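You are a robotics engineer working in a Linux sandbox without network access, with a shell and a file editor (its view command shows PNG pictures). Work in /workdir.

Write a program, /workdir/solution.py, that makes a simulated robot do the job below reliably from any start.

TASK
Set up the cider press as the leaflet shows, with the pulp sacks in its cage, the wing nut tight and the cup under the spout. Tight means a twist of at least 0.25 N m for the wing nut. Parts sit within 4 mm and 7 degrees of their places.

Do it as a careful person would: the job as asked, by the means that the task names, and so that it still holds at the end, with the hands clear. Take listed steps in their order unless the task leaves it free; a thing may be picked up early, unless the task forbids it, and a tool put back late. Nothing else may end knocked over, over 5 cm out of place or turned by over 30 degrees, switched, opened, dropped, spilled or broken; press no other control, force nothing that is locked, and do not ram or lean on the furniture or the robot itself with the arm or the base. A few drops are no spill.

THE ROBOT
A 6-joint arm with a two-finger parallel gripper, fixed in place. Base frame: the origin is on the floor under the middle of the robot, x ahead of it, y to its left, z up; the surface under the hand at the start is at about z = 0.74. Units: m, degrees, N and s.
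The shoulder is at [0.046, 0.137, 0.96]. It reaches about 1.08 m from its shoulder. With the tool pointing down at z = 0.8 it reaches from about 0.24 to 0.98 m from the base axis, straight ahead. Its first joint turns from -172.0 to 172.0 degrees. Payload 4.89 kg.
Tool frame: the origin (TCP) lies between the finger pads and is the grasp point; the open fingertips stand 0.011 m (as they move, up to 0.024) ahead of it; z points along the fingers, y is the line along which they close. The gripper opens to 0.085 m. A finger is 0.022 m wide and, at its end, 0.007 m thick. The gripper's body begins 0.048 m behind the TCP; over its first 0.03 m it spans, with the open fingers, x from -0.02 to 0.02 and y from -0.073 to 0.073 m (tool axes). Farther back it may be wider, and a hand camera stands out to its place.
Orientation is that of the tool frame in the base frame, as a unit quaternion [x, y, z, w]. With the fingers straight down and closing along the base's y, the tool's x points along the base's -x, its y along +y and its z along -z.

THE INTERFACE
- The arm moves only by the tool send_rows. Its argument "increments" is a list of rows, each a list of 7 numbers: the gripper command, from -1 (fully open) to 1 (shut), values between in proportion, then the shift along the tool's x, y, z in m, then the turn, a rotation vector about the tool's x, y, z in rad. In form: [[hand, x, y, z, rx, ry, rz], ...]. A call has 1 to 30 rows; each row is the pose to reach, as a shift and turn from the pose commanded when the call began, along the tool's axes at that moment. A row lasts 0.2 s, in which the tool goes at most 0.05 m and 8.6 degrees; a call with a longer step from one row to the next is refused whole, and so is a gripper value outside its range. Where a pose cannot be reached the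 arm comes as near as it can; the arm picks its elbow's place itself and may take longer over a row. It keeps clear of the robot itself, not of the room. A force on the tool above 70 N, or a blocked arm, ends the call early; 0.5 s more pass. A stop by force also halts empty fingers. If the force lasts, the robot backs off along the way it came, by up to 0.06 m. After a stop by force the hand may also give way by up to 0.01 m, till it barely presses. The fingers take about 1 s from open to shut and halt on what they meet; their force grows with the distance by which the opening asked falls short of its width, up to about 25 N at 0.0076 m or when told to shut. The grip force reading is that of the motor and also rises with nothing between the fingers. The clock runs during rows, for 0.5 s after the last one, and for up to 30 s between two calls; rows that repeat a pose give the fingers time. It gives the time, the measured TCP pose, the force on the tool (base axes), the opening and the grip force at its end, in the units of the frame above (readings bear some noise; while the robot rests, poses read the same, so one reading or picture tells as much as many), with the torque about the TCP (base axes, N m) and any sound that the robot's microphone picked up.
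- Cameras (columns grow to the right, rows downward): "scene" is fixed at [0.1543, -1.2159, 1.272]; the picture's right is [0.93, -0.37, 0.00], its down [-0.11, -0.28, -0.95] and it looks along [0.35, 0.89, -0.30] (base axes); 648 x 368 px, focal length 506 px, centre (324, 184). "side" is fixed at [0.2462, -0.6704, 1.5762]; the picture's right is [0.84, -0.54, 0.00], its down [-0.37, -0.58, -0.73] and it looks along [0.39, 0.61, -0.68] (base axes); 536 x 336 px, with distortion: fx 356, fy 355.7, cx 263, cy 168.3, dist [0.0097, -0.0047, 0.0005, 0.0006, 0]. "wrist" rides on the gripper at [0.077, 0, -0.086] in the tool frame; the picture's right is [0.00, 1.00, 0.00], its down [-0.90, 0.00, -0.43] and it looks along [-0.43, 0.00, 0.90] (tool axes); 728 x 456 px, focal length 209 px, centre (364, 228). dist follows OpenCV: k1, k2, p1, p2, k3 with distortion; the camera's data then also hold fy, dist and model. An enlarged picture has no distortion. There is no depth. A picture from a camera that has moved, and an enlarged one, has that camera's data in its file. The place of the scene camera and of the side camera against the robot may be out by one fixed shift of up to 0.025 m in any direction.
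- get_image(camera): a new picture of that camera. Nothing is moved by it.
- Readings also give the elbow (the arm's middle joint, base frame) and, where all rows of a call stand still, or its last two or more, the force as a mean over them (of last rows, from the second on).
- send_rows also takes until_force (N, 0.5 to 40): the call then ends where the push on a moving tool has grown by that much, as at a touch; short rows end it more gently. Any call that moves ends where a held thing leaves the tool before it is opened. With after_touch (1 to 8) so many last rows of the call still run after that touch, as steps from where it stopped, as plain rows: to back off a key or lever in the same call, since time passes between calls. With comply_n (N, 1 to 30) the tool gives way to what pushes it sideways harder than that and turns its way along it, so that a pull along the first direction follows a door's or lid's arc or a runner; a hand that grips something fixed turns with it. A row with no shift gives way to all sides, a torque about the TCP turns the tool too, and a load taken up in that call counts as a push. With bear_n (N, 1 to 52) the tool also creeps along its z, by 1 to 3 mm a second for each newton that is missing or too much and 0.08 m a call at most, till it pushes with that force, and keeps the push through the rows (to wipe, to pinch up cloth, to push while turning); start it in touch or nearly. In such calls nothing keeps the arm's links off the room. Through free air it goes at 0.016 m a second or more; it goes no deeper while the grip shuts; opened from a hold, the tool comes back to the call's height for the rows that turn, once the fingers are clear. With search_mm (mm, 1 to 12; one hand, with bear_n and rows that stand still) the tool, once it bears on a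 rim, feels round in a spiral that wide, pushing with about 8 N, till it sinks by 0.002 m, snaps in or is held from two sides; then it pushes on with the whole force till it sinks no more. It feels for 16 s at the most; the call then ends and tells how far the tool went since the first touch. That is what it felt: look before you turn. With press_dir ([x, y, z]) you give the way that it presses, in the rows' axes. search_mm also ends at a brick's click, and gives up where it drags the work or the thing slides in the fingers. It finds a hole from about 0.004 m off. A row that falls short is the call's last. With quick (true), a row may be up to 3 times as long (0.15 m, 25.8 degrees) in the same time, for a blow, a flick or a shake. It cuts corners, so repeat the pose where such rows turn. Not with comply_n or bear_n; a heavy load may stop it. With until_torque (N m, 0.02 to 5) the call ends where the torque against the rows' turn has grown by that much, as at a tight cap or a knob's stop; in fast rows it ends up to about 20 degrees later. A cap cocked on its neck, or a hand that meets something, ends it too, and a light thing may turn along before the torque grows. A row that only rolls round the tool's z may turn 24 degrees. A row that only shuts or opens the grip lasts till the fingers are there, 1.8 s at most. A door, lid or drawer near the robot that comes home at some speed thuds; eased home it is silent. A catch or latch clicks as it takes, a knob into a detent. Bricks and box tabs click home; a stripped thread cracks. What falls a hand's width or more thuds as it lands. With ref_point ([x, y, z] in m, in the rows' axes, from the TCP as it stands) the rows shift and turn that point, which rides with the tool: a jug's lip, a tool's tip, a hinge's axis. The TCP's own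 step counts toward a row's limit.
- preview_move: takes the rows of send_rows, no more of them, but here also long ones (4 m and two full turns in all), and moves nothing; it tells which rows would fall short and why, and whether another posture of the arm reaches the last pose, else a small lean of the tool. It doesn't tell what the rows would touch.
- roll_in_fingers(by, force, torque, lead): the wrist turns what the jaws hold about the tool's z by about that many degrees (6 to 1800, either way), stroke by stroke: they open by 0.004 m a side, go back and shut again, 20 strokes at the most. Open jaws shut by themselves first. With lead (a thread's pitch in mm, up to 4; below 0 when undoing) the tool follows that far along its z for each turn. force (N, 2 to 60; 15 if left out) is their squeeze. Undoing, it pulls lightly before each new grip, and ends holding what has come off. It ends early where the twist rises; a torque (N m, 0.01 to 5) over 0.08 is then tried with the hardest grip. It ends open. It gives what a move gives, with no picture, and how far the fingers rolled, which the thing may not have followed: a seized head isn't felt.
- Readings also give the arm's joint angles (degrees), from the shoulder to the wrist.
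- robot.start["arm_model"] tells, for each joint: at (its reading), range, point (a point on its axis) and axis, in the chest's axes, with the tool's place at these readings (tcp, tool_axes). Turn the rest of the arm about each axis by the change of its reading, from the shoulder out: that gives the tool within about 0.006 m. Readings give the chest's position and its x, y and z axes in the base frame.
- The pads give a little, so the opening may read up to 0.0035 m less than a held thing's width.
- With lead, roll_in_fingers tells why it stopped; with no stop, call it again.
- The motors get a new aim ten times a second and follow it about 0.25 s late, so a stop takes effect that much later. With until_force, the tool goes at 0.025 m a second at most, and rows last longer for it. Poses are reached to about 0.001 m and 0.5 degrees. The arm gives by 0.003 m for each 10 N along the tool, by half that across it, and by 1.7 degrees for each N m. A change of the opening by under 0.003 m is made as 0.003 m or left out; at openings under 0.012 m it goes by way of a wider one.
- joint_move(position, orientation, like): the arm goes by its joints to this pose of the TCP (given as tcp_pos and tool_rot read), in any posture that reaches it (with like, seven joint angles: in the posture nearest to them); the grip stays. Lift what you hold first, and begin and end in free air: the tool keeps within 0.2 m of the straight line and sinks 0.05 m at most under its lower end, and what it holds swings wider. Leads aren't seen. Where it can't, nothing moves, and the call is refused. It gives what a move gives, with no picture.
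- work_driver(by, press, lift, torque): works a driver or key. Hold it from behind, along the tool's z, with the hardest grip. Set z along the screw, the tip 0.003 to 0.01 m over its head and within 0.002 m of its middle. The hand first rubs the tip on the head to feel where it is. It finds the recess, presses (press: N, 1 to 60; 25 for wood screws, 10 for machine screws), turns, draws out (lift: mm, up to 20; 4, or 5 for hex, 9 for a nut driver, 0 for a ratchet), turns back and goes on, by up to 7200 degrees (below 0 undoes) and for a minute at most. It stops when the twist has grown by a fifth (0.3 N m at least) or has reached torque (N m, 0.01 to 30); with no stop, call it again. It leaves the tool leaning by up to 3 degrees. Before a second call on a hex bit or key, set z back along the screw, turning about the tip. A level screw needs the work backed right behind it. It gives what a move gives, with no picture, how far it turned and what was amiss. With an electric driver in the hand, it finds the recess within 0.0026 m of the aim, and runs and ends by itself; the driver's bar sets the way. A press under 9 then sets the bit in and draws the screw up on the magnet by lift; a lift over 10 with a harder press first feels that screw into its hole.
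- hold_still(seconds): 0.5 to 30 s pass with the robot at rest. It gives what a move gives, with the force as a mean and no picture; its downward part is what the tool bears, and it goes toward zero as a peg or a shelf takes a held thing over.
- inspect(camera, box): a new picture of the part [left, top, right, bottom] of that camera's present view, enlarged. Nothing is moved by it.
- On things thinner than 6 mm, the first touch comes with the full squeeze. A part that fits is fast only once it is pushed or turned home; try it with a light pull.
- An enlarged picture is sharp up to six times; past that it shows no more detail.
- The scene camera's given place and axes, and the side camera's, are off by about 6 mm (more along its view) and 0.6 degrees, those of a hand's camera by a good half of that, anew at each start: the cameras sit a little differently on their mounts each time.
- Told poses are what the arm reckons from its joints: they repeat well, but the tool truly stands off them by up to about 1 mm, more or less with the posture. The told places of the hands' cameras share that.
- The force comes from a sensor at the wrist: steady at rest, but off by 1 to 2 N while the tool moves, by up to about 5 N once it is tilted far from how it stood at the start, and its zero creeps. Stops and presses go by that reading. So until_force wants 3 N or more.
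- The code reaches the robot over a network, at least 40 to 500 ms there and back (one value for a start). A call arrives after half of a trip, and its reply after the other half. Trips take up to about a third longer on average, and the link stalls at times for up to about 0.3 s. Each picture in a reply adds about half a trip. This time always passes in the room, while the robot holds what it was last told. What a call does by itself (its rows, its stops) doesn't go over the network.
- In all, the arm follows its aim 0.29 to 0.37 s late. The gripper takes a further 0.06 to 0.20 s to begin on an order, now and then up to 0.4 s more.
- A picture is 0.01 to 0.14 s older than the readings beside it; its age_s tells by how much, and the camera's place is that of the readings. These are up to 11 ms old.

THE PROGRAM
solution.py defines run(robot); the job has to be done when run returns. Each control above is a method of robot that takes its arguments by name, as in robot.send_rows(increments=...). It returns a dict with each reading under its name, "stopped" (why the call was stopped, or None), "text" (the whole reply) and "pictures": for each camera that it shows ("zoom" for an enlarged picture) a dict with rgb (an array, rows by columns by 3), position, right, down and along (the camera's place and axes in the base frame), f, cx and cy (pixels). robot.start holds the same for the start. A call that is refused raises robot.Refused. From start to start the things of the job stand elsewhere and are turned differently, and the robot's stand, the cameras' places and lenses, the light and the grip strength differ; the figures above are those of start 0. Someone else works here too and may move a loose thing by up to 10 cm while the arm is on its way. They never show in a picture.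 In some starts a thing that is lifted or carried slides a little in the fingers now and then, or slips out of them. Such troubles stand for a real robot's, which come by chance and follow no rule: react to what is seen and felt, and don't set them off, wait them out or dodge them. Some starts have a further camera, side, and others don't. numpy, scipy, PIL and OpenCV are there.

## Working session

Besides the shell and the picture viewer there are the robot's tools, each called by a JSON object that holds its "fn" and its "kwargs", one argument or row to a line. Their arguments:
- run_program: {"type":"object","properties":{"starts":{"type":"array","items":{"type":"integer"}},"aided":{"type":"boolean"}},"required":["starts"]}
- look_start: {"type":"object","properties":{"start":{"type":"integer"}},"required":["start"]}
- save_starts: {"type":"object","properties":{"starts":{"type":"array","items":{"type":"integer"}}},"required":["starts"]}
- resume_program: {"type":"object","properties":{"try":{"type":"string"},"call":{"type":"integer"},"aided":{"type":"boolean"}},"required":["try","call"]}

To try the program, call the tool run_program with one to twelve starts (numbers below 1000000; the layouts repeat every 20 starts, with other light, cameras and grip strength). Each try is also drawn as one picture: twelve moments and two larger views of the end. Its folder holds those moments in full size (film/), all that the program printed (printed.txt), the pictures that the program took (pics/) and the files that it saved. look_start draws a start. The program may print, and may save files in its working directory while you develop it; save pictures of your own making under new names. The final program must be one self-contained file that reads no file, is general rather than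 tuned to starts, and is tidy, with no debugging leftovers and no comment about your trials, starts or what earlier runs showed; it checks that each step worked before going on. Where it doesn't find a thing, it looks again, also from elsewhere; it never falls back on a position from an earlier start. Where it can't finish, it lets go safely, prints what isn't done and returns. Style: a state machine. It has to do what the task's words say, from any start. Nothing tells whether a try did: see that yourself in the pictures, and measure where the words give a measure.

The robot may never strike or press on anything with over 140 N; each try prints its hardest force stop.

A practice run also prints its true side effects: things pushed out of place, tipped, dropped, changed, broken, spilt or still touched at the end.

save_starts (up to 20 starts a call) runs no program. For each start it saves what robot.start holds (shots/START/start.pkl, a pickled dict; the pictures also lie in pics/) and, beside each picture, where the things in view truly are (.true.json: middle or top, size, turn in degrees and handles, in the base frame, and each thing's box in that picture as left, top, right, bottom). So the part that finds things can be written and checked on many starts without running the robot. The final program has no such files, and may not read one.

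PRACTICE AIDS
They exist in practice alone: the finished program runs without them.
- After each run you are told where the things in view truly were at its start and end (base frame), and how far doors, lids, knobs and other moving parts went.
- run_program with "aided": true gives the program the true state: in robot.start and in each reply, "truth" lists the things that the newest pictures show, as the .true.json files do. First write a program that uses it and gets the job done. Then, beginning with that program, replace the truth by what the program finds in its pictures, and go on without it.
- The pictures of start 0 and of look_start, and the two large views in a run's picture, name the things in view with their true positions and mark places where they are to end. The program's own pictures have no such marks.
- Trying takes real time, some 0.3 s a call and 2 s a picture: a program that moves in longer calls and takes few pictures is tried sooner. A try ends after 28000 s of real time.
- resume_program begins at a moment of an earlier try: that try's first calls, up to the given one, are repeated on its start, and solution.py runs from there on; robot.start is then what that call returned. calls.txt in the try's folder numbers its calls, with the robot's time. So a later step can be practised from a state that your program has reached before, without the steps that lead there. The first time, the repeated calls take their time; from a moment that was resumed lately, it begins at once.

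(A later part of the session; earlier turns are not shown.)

```bash
cd /workdir && awk '/== tighten wing nut #6[6-9]/,0' runs/017_start42/log.txt | sed 's/mean force.*//; s/the commanded pose.*//; s/the force on the tool changed by as much as was asked/TOUCH/; s/until_//g' | cut -c1-170 | awk '/== locate cup/,0' | head -60; grep -E 'tighten|fit#(6|7)[0-9][0-9] nut' runs/017_start42/log.txt | tail -5 | cut -c1-150
```

```text
== locate cup #744 t1274
  #746 t1276 send2  p[ 643.1   52.5 1078.7] F[ 0.1 -0.4 -0.2] T[0.08, 0.0, 0.01] gap85.2 g0  
  #747 t1280 send16  p[613.5 277.4 945.5] F[ 1.   0.7 -0.7] T[-0.1, 0.12, -0.04] gap85.2 g0  
  #750 t1282 send7  p[546.6 210.1 960.2] F[ 0.6 -0.8  0.9] T[0.09, 0.11, 0.04] gap85.2 g0  
>  fit#751 cup x2 0.53 moved [-0.2  0.3  2.3] 1deg | truth d[ 1.  -0.1  0.1] yaw 0 tilt 1/0
== plan cup #751 t1282
== take cup #751 t1282
>  grasp lean 10/10 at [-2.2 -1.3 48.5] Step
  #753 t1286 send6  p[573.4 209.7 887.8] F[-0.5 -0.4  1.4] T[0.05, -0.06, 0.04] gap65.3 g0  
  #754 t1289 send1 {'force': 6} p[572.9 209.  849.8] F[0.4 0.1 0.6] T[-0.01, 0.06, 0.03] gap65.3 g0  
>  fit#755 cup x1 0.57 moved [0.5 0.  0.2] 1deg | truth d[ 1.5 -0.1  0.3] yaw 0 tilt 1/0
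>  fit#755 cup x3 0.53 moved [0.1 0.  0.2] 0deg | truth d[ 1.1 -0.1  0.3] yaw 0 tilt 1/0
  #756 t1290 send1  p[573.1 209.2 835.1] F[ 0.5 -0.2  0.3] T[0.02, 0.05, 0.05] gap65.3 g0  
  #757 t1293 send12 {'force': 5} p[573.4 209.3 801.2] F[-0.7 -0.1  0.7] T[0.01, -0.09, 0.03] gap65.3 g0  
  #758 t1295 send1  p[573.4 209.4 801.4] F[-0.3 -0.2  0.8] T[0.02, -0.04, 0.04] gap49.7 g38  
  #759 t1298 send8 {'force': 12} p[574.  209.  840.7] F[-0.2  0.  -0.3] T[0.0, -0.04, 0.01] gap49.7 g38  
>  hold#760 0.47/0.45 shift [ 0.1  0.4 -0.2] turn [-0.7 -0.6 -0.1] gap 49.7 | truth d[ 0.9 -0.2  1. ] yaw 0 tilt 1/0
== carry cup #760 t1298
  #762 t1300 send3  p[573.3 208.9 923. ] F[ 0.3 -0.1 -1. ] T[0.01, 0.01, 0.02] gap49.7 g38  
  #763 t1301 send5  p[487.   52.1 922.2] F[ 0.1 -0.6 -0.5] T[0.09, 0.03, 0.03] gap49.7 g38  
  #764 t1306 send3 {'force': 6} p[487.4  52.9 821.7] F[ 0.4 -0.6 -1.1] T[0.08, 0.05, 0.03] gap49.7 g38  
>  hold#765 0.46/0.43 shift [ 0.2  0.  -0.1] turn [-0.2  0.2 -1.1] gap 49.7 | truth d[ 0.8 -0.5  0.2] yaw 1 tilt 0/1
>  stand 0.51 [-4.3 -0.8 -0.4] [ 0.  -0.1 -0.3]
>>! cup: the stand has been moved
== recover cup #766 t1306
  #767 t1312 send3 {'force': 15} p[487.2  52.6 922.2] F[ 0.1  0.4 -0.6] T[-0.05, 0.0, 0.0] gap49.7 g38  
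== carry cup #767 t1312
  #769 t1315 send10  p[ 542.2 -328.5  921.4] F[ 0.6  0.3 -0.8] T[-0.05, 0.09, 0.01] gap49.7 g38  
  #770 t1320 send3 {'force': 6} p[ 542.2 -327.5  818.3] F[ 0.3 -0.2 -0.8] T[0.01, 0.03, 0.04] gap49.7 g38  
>  hold#771 0.48/0.46 shift [ 0.1 -0.  -0.1] turn [ 0.  -0.   0.4] gap 49.7 | truth d[ 0.6 -0.6  0.6] yaw 1 tilt 0/1
== set_down cup #771 t1320
  #772 t1321 send1 {'force': 6} p[ 542.  -327.4  819.3] F[ 0.4  0.1 -0.2] T[-0.02, 0.05, 0.03] gap49.7 g38  
  #773 t1322 send1 {'force': 8} p[ 542.1 -327.4  819.2] F[ 0.7 -0.1 -0.1] T[0.01, 0.1, 0.02] gap49.7 g38  
  #774 t1326 send19 {'force': 4} p[ 542.1 -327.4  801.7] F[-0.2 -0.1  0.7] T[0.01, -0.02, 0.04] gap49.7 g39 stopped in row 18: TOUCH; 
>  lower#774 5.0 F[-0.2 -0.1  0.7]
  #775 t1328 send1  p[ 542.2 -327.3  801.7] F[-0.2 -0.1 -0.4] T[0.02, -0.06, 0.03] gap57.1 g0  
  #776 t1329 send1  p[ 541.7 -326.8  831.9] F[-0.3  0.9 -0.3] T[-0.13, -0.06, -0.02] gap57.1 g0  
== next_step cup #776 t1329
== locate cup #776 t1329
  #778 t1330 send2  p[ 541.5 -326.7  896.5] F[ 0.4  0.3 -0.4] T[-0.05, 0.03, 0.0] gap85.2 g0  
  #779 t1332 send6  p[ 579.7 -260.3  947.5] F[ 0.5  0.7 -2. ] T[-0.2, 0.04, -0.03] gap85.2 g0  
  #782 t1335 send10  p[ 579.5 -394.7  947.5] F[ 0.4 -0.5  0.9] T[0.01, 0.03, 0.06] gap85.2 g0  
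>  fit#783 cup x2 0.60 moved [0.7 0.1 0.3] 1deg | truth d[ 1.5 -0.2 -0.4] yaw 0 tilt 1/0
== plan cup #783 t1335
== take cup #783 t1335
>  grasp lean 10/10 at [-2.6  0.  48.5] Step
  #785 t1339 send10  p[ 541.7 -326.2  887.6] F[ 0.5 -0.5 -0.2] T[0.07, 0.04, 0.02] gap65.3 g0  
  #786 t1342 send1 {'force': 6} p[ 542.1 -325.8  849.7] F[-0.5  0.3  0. ] T[-0.04, -0.08, 0.02] gap65.3 g0  
>  fit#787 cup x1 0.56 moved [ 0.1 -0.5  0.2] 1deg | truth d[ 1.6 -0.7 -0.1] yaw 1 tilt 1/0
>  fit#787 cup x3 0.57 moved [-0.1 -0.1  0.4] 1deg | truth d[ 1.4 -0.4  0. ] yaw 1 tilt 1/0
  #788 t1343 send1  p[ 542.2 -325.8  834.8] F[-0.4  0.5  0.5] T[-0.06, -0.05, 0.02] gap65.3 g0  
  #789 t1346 send12 {'force': 5} p[ 542.4 -326.1  800.5] F[ 0.2 -0.3 -0.9] T[0.03, -0.01, 0.03] gap65.3 g0  
  #790 t1348 send1  p[ 542.  -326.6  800.8] F[ 0.3 -0.3  0. ] T[0.05, 0.01, 0.02] gap50.9 g39  
  #791 t1351 send9 {'force': 12} p[ 541.4 -326.1  840.9] F[-0.4  0.4 -1.1] T[-0.07, -0.07, 0.0] gap50.9 g38  
>  hold#792 0.51/0.47 shift [ 0.2  0.1 -0.1] turn [0.4 0.1 0.2] gap 50.9 | truth d[ 1.5 -0.8 -0.1] yaw 0 tilt 0/0
== carry cup #792 t1351
  #794 t1353 send3  p[ 541.4 -325.7  923.5] F[ 0.2  0.2 -0.3] T[-0.02, 0.02, 0.0] gap50.9 g39  
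  #795 t1356 send10  p[485.6  52.8 922. ] F[ 0.9 -0.5 -0.7] T[0.07, 0.1, 0.03] gap50.9 g39  
  #796 t1361 send3 {'force': 6} p[486.7  52.2 822.5] F[ 0.8 -0.7  0.2] T[0.09, 0.11, 0.03] gap50.9 g38  
>  hold#797 0.44/0.41 shift [ 0.1  0.  -0.2] turn [-0.1 -0.1 -0.6] gap 50.9 | truth d[1.3 0.3 0.2] yaw 1 tilt 0/0
>  fit#697 nut x1 0.54 moved [ 0.2 -0.2  0.4] 0deg | truth d[ 0.3 -0.4  0.8] yaw 0 tilt 0/0
== tighten wing nut #704 t1202
>  fit#707 nut x1 0.53 moved [ 0.2 -0.   0.5] 0deg | truth d[ 0.2 -0.2  1.2] yaw 0 tilt 0/0
== tighten wing nut #732 t1254
>  fit#735 nut x1 0.28 moved [-0.1 -0.2 -0.7] 3deg | truth d[ 0.4 -0.1 -0.2] yaw -21 tilt 0/0
```

View /workdir/runs/017_start42/film.png

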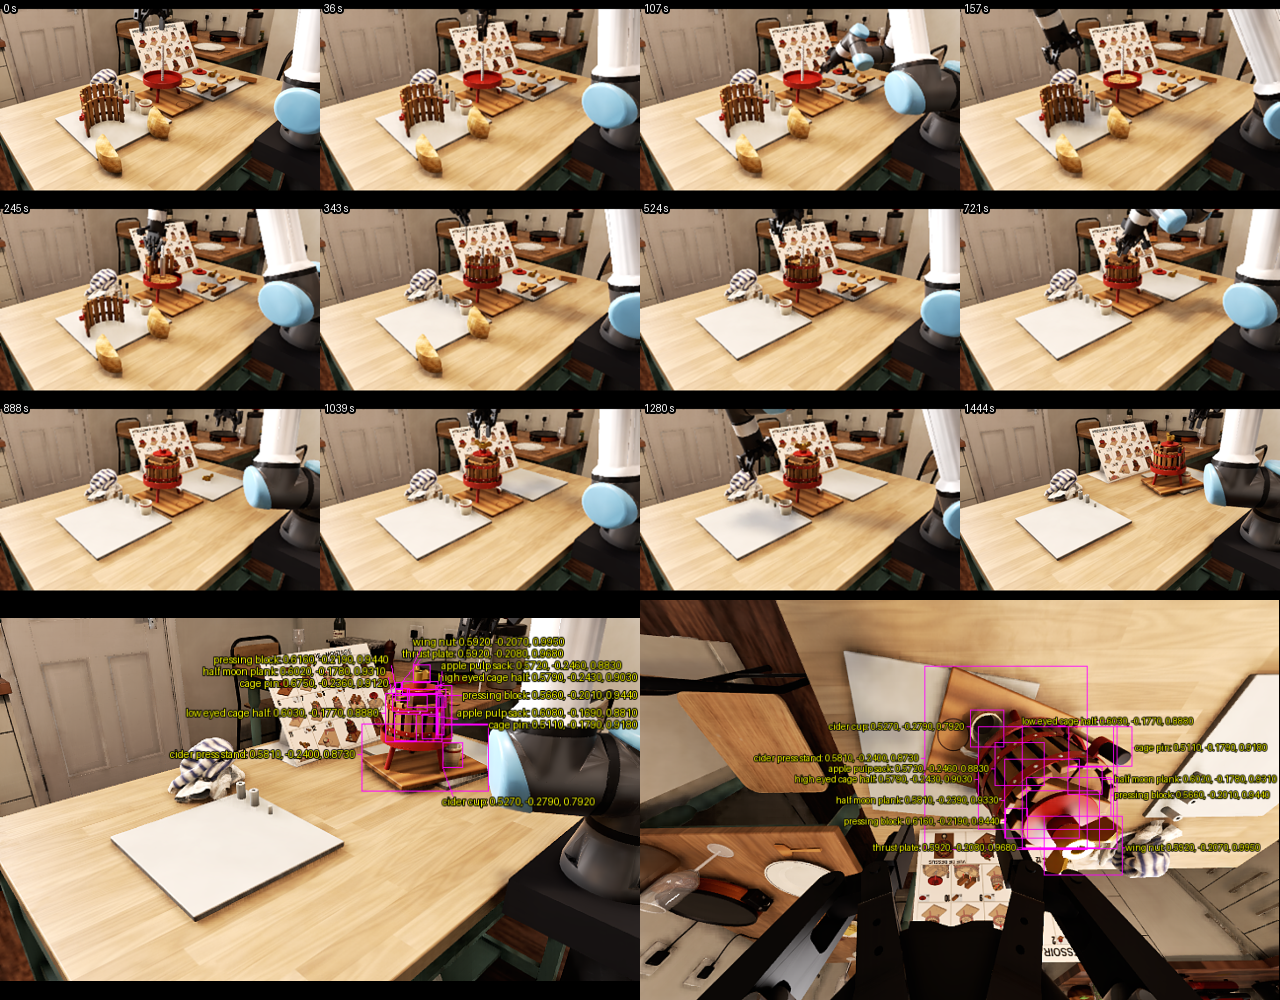

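```bash
cd /workdir && ls && wc -l src/*.py
```

```text
ana.py
b.sh
base.py
build.py
cal.pkl
data.py
dev
g.py
gt.pkl
lib.py
log.txt
m2.py
meas.pkl
measure.py
mkresume.py
mont.py
pics
runs
shapes_dev.py
shots
solution.py
src
start0
t1.py
t10.py
t2.py
t3.py
t4.py
t5.py
t6.py
t7.py
t8.py
t9.py
tr.py
tri.py
v
   87 src/a_head.py
  123 src/b_solid.py
   34 src/c_hand.py
   97 src/c_models.py
  191 src/d_vision.py
  161 src/e_arm.py
  107 src/f_world.py
  180 src/g_find.py
  170 src/g_plan.py
  127 src/h_steps.py
  453 src/z_main.py
 1730 total
```

```bash
cd /workdir && cat src/z_main.py
```

```text
# ---------------------------------------------------------------------------------------------------------------
# The job
# ---------------------------------------------------------------------------------------------------------------

FAINT, CLEAR = 0.14, 0.18
TIGHT = 0.42
MOST_TROUBLES = 8


class Trouble(Exception):
    """Something that keeps a state from going on."""


class Job:
    """A state machine: each state is a method that returns the next one."""

    def __init__(self, robot):
        self.robot, self.arm = robot, Arm(robot)
        self.steps = leaflet()
        self.world = self.planner = None
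        self.step = self.steps[0]
        self.errand = self.part = self.grasp = self.goal = self.load = None
        self.views, self.banned, self.flaws = [], [], []
        self.strokes = 0
        self.nut_tight = False

    def run(self):
        state = self.find_stand
        while state:
            state = self.attempt(state)

    def attempt(self, state):
        try:
            return state()
        except (Trouble, self.robot.Refused) as trouble:
            print(f'{self.step.name}: {trouble}')
            self.step.troubles += 1
            if state == self.give_up:
                return self.report
            return self.recover if self.world and self.step.troubles < MOST_TROUBLES else self.give_up

    # Moving

    def feel(self, path, **options):
        """Moves, and tells whether a touch ended the move."""
        stopped = self.arm.follow(path, **options)
        if self.load and (self.arm.opening < self.grasp.width / 2 or 'left the tool' in (stopped or '')):
            self.part.place, self.load = self.arm.tool @ inverse(self.grasp.tool), None
            raise Trouble('the part has slipped out of the fingers')
        if not stopped and gap_between(self.arm.tool, path[-1])[0] > 8 * MM:
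            raise Trouble('a pose is out of reach')
        return bool(stopped)

    def follow(self, path, **options):
        if self.feel(path, **options):
            raise Trouble('the hand has met something')

    def go(self, tool):
        """Goes up, across and down to a pose; the way down among the things is felt."""
        legs = self.planner.route(self.arm.aim, tool, self.arm.opening, self.load)
        if legs is None or not self.arm.reaches(sum(legs, [])):
            return False
        clear = self.planner.raised(tool, self.arm.opening, self.planner.safe_height(tool), self.load)
        for leg, options in ((legs[0], {}), (legs[1], {}), ([clear], {}), ([tool], {'until_force': 6})):
            if max(np.divide(gap_between(self.arm.tool, leg[-1]), (2 * MM, 1))) > 1:
                self.follow(leg, **options)
        return True

    # Looking

    def look(self, points, distance, lean, bearing, yaw=0):
        """A picture of the points from the best free viewpoint of this kind, or None."""
        for tool in viewpoints((points.min(0) + points.max(0)) / 2, distance, lean, bearing, yaw):
            if self.planner.free(tool, self.arm.opening, None, 30 * MM) and self.go(tool):
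                return self.arm.picture(points)
        return None

    def looks(self, points, distance, angles, count):
        """Pictures from the first so many of the viewpoints that can be reached."""
        views = list(itertools.islice(filter(None, (self.look(points, distance, *kind) for kind in angles)), count))
        if len(views) < 2:
            raise Trouble('there is no free viewpoint')
        return views

    def look_closely(self, thing):
        side = (1 if self.arm.tool[1, 3] < thing.middle[1] else -1) * (-1) ** thing.tries
        angles = [(24, 65 * side), (24, -65 * side), (30, 0), (15, 120 * side), (15, -120 * side), (0, 0)]
        return self.looks(surroundings(thing), 0.27, angles, 2 + (thing.tries > 0))

    def look_over(self, patch):
        swing = 25 * wrapped(self.step.troubles, 3)
        angles = [(18, 80 + swing, -90), (25, swing, -90), (18, swing - 80, -90), (10, 180, -90), (20, 45), (20, -45)]
        return self.looks(patch + 0.02 * Z, 0.9 * np.ptp(patch, axis=0).max(), angles, 3)

    def confirm(self, thing, views, least=CLEAR, **options):
        """Fits a thing anew where it is thought to be, and tells whether it is there."""
        place, score = recognition(views, thing.kind, thing.place, self.world.bodies(thing), **options)
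        if score >= least:
            thing.place = place
        return score >= least

    def renew(self, sweeps):
        """Forgets the loose parts that are no longer where they were, and looks for all that are missing."""
        world = self.world
        for sweep, thing in itertools.product(sweeps, world.loose()):
            if thing in world.things and sweep.covers(thing.middle) and not self.confirm(thing, sweep.views, FAINT):
                world.things.remove(thing)
        for kind in SYMMETRY:
            kinds = ('holder', 'pin') if kind == 'housed pin' else (kind,)
            wanted = max(1, sum(step.kind == kinds[-1] for step in self.steps))
            while max(len(world.of_kind(each)) for each in kinds) < wanted:
                score, place = best_match(kind, sweeps, world)
                if score < FAINT:
                    break
                world.things += [Thing(each, place) for each in kinds]

    def measure_hold(self):
        """Finds how the part really sits in the fingers, and tells whether it could be made out."""
        part = self.part
        part.place = self.arm.tool @ inverse(self.grasp.tool)
        view = self.arm.picture(surroundings(part, 10 * MM))
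        expected, axes = view.tool @ inverse(self.grasp.tool), view.tool[:3, :3]
        loosely = recognition([view], part.kind, expected, (), reaches=(12, 8, 4, 2, 1),
                              prior=stiffness((10, 0.7, 10), (2, 10, 4), axes))
        closely = recognition([view], part.kind, expected, (), reaches=(4, 2, 1),
                              prior=stiffness((0.8, 0.5, 0.8), (2, 1.5, 3), axes))
        place, score = loosely if loosely[1] > 1.15 * closely[1] else closely
        if score >= FAINT:
            part.place, self.grasp = place, Grasp(inverse(place) @ view.tool, self.grasp.width)
            self.load = part, self.grasp
        return score >= FAINT

    def stand_in_place(self):
        stand = self.world.stand
        view = self.arm.picture(surroundings(stand, 0))
        place, support = fit([view], stand.shape, stand.place, self.world.bodies(stand), reaches=(6, 3, 1.5),
                             prior=stiffness((5, 5, 0.5), (0.2, 0.2, 3)))
        return support > 0.1 and gap_between(place, stand.place)[0] < 4 * MM

    # States: finding things

    def find_stand(self):
        """Finds the stand, and with it the camera's true seat on the hand."""
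        arm, table = self.arm, 0.74
        self.follow([shift(z=max(0.0, 1.2 - arm.tool[2, 3])) @ arm.tool])
        for x, y in ((0.68, 0.07), (0.62, -0.15), (0.62, 0.3)):
            self.follow(arm.kinematics.between(arm.tool, shift(x, y, 1.22) @ TOOL_DOWN))
            stand = spot_stand([arm.picture()], box((0.4, 1), (y - 0.45, y + 0.45), (table,)), table)
            if stand is not None:
                break
        else:
            raise Trouble('the stand is not to be seen')
        self.world = World(stand)
        self.planner = Planner(self.world, arm.kinematics)
        points = apply(stand, box((-0.17, 0.11), (-0.11, 0.11), (0, 0.25)))
        views = self.looks(points, 0.35, ((35, 80, 90), (38, 0, 0), (30, -70, -90), (20, 40, 0), (20, -40, 0)), 3)
        trusts = [0.05] * len(views)
        stand, arm.mount, _ = calibrate(views, trusts, SHAPES['stand'], stand)
        for roll in (-135, -45, 45, 135):
            if self.go(arm.kinematics.rolled(apply(stand, (0, 0, SPINDLE_TIP + 0.04)), -Z, roll)):
                views.append(arm.picture(points))
                trusts.append(0.4)
        stand, arm.mount, support = calibrate(views, trusts, SHAPES['stand'], stand)
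        self.world = World(stand)
        self.planner = Planner(self.world, arm.kinematics)
        if support < 0.15:
            raise Trouble('the stand does not match its model')
        return self.survey

    def survey(self):
        """Looks over the mats on both sides of the stand."""
        world, sweeps = self.world, []
        for side, behind in ((-1, 'leaflet'), (1, 'cloth')):
            middle = world.stand.place @ shift(-0.02, 0.29 * side)
            patch = apply(middle, box((-0.33, 0.23), (-0.22, 0.22), (0,)))
            sweeps.append(Sweep(self.look_over(patch), patch, world.table))
            if not world.of_kind(behind):
                mat, _ = fit(sweeps[-1].views, SHAPES['mat'], middle, reaches=(25, 12, 5, 2),
                             prior=stiffness((30, 30, 0.01), (0.05, 0.05, 5)))
                world.things += [Thing('mat', mat), Thing(behind, mat)]
        self.renew(sweeps)
        return self.next_step

    def search(self):
        """Looks for a part round the place where it was last known, and then on the whole table."""
        if self.part in self.world.things:
            self.world.things.remove(self.part)
        known = len(self.world.loose())
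        patch = box((-0.2, 0.2), (-0.18, 0.18), (0,)) + np.r_[self.part.middle[:2], self.world.table]
        self.renew([Sweep(self.look_over(patch), patch, self.world.table)])
        return self.next_step if len(self.world.loose()) > known else self.survey

    def next_step(self):
        done = {thing.step for thing in self.world.things}
        if self.world.of_kind('nut') and not self.world.loose('nut') and not self.nut_tight:
            return self.tighten
        waiting = [step for step in self.steps if step not in done]
        if not waiting:
            return self.withdraw
        self.step = self.errand = waiting[0]
        parts = self.world.loose(self.step.kind)
        if not parts:
            self.step.troubles += 1
            return self.survey if self.step.troubles < MOST_TROUBLES else self.give_up
        self.part = min(parts, key=lambda part: (self.step.miss(self.world, part) > 10, part.tries,
                                                 round(tilt_of(part.place) / 45)))
        return self.locate

    def locate(self):
        self.arm.asked_opening = WIDEST
        self.views = self.look_closely(self.part)
        self.banned = []
        return self.plan if self.confirm(self.part, self.views) else self.search

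    # States: moving a part

    def plan(self):
        """Chooses a grasp. A part that none can seat is set down afresh, or its nearest neighbour makes room."""
        part, world = self.part, self.world
        choice = self.planner.transfer(part, self.errand, self.banned)
        if choice is None and self.errand is self.step:
            self.errand = Parking(world, part)
            choice = self.planner.transfer(part, self.errand, self.banned)
        if choice is None:
            part.tries += 1
            raise Trouble('there is no free grasp')
        self.grasp, self.goal = choice
        return self.take

    def take(self):
        arm, part = self.arm, self.part
        arm.asked_opening = self.grasp.opening(SPARE_TO_TAKE)
        tool = part.place @ self.grasp.tool
        if not self.go(shift(z=part.corners[:, 2].max() + 0.05 - tool[2, 3]) @ tool):
            self.banned.append(self.grasp)
            return self.plan
        view, before = arm.picture(surroundings(part)), part.place
        still_there = self.confirm(part, [view], FAINT, prior=stiffness((5, 5, 0.7), (1, 1, 5), before[:3, :3]))
        if not still_there or np.linalg.norm(part.middle - apply(before, part.shape.middle)) > 4 * MM:
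            raise Trouble('the part has been moved')
        part.place = before
        self.confirm(part, self.views + [view], FAINT, reaches=(3, 1.5))
        tool = part.place @ self.grasp.tool
        self.follow([shift(z=arm.aim[2, 3] - 0.015 - tool[2, 3]) @ tool])
        self.follow(straight(arm.aim, tool, 3 * MM), until_force=5)
        arm.set_opening(0)
        if abs(arm.opening - self.grasp.width) > 6 * MM:
            raise Trouble('the fingers have not closed on the part')
        self.load = part, self.grasp
        self.follow(straight(arm.aim, shift(z=0.04) @ tool, 5 * MM), until_force=12)
        if not self.measure_hold():
            self.feel(straight(arm.aim, tool, 3 * MM), until_force=4)
            self.load = None
            raise Trouble('the part sits oddly in the fingers')
        return self.carry

    def entry(self):
        """The part's pose over its goal where it is still well clear of everything."""
        place = shift(*self.errand.aside * self.world.stand.place[:3, 0]) @ self.goal
        height = 0.2
        while height > 0.02 and self.world.clearance(self.part.shape, shift(z=height - 0.004) @ place,
                                                     [self.part]) > 8 * MM:
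            height -= 0.004
        return shift(z=height) @ place

    def choose_goal(self):
        """Takes the goal nearest to the one planned that is still free for the part as it is held now."""
        goals = self.errand.goals(self.planner, self.grasp)
        for goal in sorted(goals, key=lambda goal: np.dot(gap_between(goal, self.goal), (1000, 1))):
            if self.planner.stop_cost(goal @ self.grasp.tool, self.part, self.grasp, SPARE_TO_LEAVE, least=0.1 * MM) < np.inf:
                self.goal = goal
                return
        raise Trouble('the hand has no room to set the part down')

    def carry(self):
        self.choose_goal()
        if not self.go(self.entry() @ self.grasp.tool):
            raise Trouble('there is no free way')
        if not self.measure_hold():
            raise Trouble('the part sits oddly in the fingers')
        if self.errand is self.step and not self.stand_in_place():
            raise Trouble('the stand has been moved')
        return self.set_down

    def lower(self, tool):
        """Feels straight down to a pose, slowly at first and at last, and tells how far above it the tool stops."""
        start, height = self.arm.aim, self.arm.aim[2, 3] - tool[2, 3]
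        path = []
        while height > 0:
            gentle = height < 24 * MM or len(path) < 14
            height = max(0.0, height - (1.2 if gentle else 5) * MM)
            path.append(shift(z=height) @ tool)
        self.feel(path or [start], until_force=4)
        return self.arm.tool[2, 3] - tool[2, 3]

    def ease_in(self, tool, slack):
        """Lowers the part, and where it catches on an edge, feels round for the way on. Gives the shift it took."""
        centre, lowest = np.zeros(3), np.inf
        ring = [np.zeros(3)] + list(arc(1.3 * MM, 0, 0, 300, 6)) + list(arc(2.6 * MM, 0, 20, 340, 9))
        offsets = list(ring)
        while offsets:
            offset = centre + offsets.pop(0)
            target = shift(*offset) @ tool
            self.feel([shift(z=self.arm.aim[2, 3] - tool[2, 3]) @ target], until_force=8)
            height = self.lower(target)
            if height < slack:
                return shift(*offset)
            if height < lowest - 3 * MM:
                centre, lowest, offsets = offset, height, ring[1:]
            self.feel([shift(z=2.5 * MM) @ self.arm.aim])
        raise Trouble('the part catches on its way down')

    def set_down(self):
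        arm, errand = self.arm, self.errand
        self.choose_goal()
        self.follow([self.entry() @ self.grasp.tool], until_force=6)
        tool = self.goal @ self.grasp.tool
        if errand.aside:
            over = shift(z=2.5 * MM) @ tool
            self.ease_in(shift(*errand.aside * self.world.stand.place[:3, 0]) @ over, 1.5 * MM)
            self.feel(straight(arm.aim, over, 1.5 * MM), until_force=4)
        if errand.lands_by_touch:
            self.ease_in(shift(z=-3 * MM) @ tool, 6 * MM)
        else:
            self.ease_in(tool, 2 * MM)
        self.part.place, self.load = errand.landing(self.world, self.goal), None
        arm.set_opening(self.grasp.opening(SPARE_TO_LEAVE))
        self.follow(errand.retreat(arm.aim))
        return self.check if errand is self.step else self.next_step

    def check(self):
        """Looks whether the part sits in its seat; one that does not is taken and set down again."""
        part, step = self.part, self.step
        self.arm.asked_opening = WIDEST
        self.views = self.look_closely(part)
        if not self.confirm(part, self.views, FAINT, reaches=(8, 4, 2, 1)):
            return self.search
        miss = step.miss(self.world, part)
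        if miss > 0.65 + 0.15 * part.tries and part.tries < 3 and self.planner.transfer(part, step):
            part.tries += 1
            return self.plan
        if miss > 1:
            self.flaws.append(f'the {step.name} is off its seat')
        part.step = step
        return self.next_step

    # States: the nut

    def tighten(self):
        """One stroke: takes the nut's hub between its wings and turns it as far as the wrist goes, or till it bears."""
        arm, kinematics, nut = self.arm, self.arm.kinematics, self.world.of_kind('nut')[0]
        self.strokes += 1
        if self.strokes > 24:
            return self.give_up
        grip = shift(z=5 * MM + fingertip_reach(31.6 * MM)) @ turn(Z, 90) @ TOOL_DOWN

        def start():
            level = shift(*nut.place[:3, 3]) @ turn(Z, yaw_of(nut.place)) @ grip
            return kinematics.rolled(level[:3, 3], -Z, wrapped(kinematics.roll(level) + 65, 180) - 65)

        arm.asked_opening, hover = 46 * MM, shift(z=36 * MM) @ start()
        if gap_between(arm.aim, hover)[0] < 10 * MM:
            self.follow(kinematics.between(arm.aim, hover))
        elif not self.go(hover):
            raise Trouble('there is no free way')
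        if not self.confirm(nut, [arm.picture(surroundings(nut, 10 * MM))], FAINT, reaches=(6, 3, 1.5),
                            prior=stiffness((0.3, 0.3, 0.7), (0.3, 0.3, 10))):
            raise Trouble('the nut is not as it was left')
        tool = start()
        self.follow(kinematics.between(arm.aim, shift(z=34 * MM) @ tool))
        self.follow(straight(arm.aim, tool, 4 * MM), until_force=5)
        idle = arm.torque[2]
        arm.set_opening(0)
        if abs(arm.opening - 31 * MM) > 5 * MM:
            raise Trouble('the fingers have not closed on the nut')
        tool, room = shift(*(arm.tool - tool)[:2, 3]) @ tool, 160 - kinematics.roll(tool)
        path = [shift(z=-NUT_PITCH * angle / 360) @ tool @ turn(Z, angle) for angle in np.arange(5, room, 5)]
        if self.feel(path, until_torque=0.12, until_force=12):
            twists = [0.0]
            while min(twists[-2:]) < TIGHT and kinematics.roll(arm.aim) < 168 and len(twists) < 20:
                self.feel([arm.aim @ turn(Z, 3 if twists[-1] < TIGHT else 0)] * 4)
                twists.append(arm.torque[2] - idle)
                if np.linalg.norm(arm.force) > 15:
                    break
            self.nut_tight = min(twists[-2:]) >= TIGHT
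        turned = kinematics.roll(arm.tool) - kinematics.roll(tool)
        nut.place = (shift(*arm.tool[:2, 3], nut.place[2, 3] - NUT_PITCH * turned / 360)
                     @ turn(Z, yaw_of(nut.place) - turned))
        arm.set_opening(46 * MM)
        self.follow([shift(z=36 * MM) @ arm.aim])
        if self.nut_tight and nut.place[2, 3] > self.world.table + NUT_SEAT + 4 * MM:
            self.flaws.append('the wing nut binds above its seat')
        return self.next_step

    # States: trouble, and the end

    def recover(self):
        """Backs out upward. A part still held is put aside; then the stand is looked at again."""
        arm = self.arm
        if not self.load:
            arm.set_opening(min(max(arm.opening + 8 * MM, arm.asked_opening), WIDEST))
        self.feel([self.planner.raised(arm.aim, arm.opening, self.planner.safe_height(arm.aim), self.load)],
                  until_force=15)
        if self.load:
            self.errand = Parking(self.world, self.part)
            self.goal = self.part.place
            return self.carry
        return self.recheck_stand

    def recheck_stand(self):
        stand = self.world.stand
        self.arm.asked_opening = WIDEST
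        views = self.looks(surroundings(stand, 0), 0.35, ((30, 70), (30, -70), (35, 0), (10, 0)), 2)
        level = stiffness((10, 10, 0.3), (0.05, 0.05, 10))
        place, support = fit(views, stand.shape, stand.place, self.world.bodies(stand), prior=level)
        if support < 0.15:
            place = spot_stand(views, box((-0.15, 0.15), (-0.15, 0.15), (0,)) + stand.middle, self.world.table)
            if place is None:
                raise Trouble('the stand is not to be seen')
        if max(np.divide(gap_between(place, stand.place), (1.5 * MM, 1))) > 1:
            self.world.move_stand(place)
        return self.next_step

    def withdraw(self):
        self.arm.asked_opening = WIDEST
        self.follow([self.planner.raised(self.arm.aim, WIDEST, self.world.table + 0.3)])
        return self.report

    def give_up(self):
        """Sets down whatever is held, as gently as it can, and lifts the hand clear."""
        arm = self.arm
        if self.load:
            self.load = None
            arm.follow(straight(arm.aim, shift(z=self.world.table - arm.aim[2, 3]) @ arm.aim, 3 * MM), until_force=4)
        arm.set_opening(min(arm.opening + 10 * MM, WIDEST))
        arm.follow([shift(z=0.12) @ arm.aim], until_force=10)
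        return self.report

    def report(self):
        done = {thing.step for thing in self.world.things} if self.world else set()
        undone = [f'the {step.name} is not in place' for step in self.steps if step not in done] + self.flaws
        undone += [] if self.nut_tight else ['the wing nut is not tight']
        print('Not done: ' + '; '.join(undone) if undone else 'The press is set up.')


def surroundings(thing, margin=25 * MM):
    return np.vstack([thing.corners + offset for offset in margin * np.vstack([np.eye(3), -np.eye(3)])])


def run(robot):
    Job(robot).run()
```

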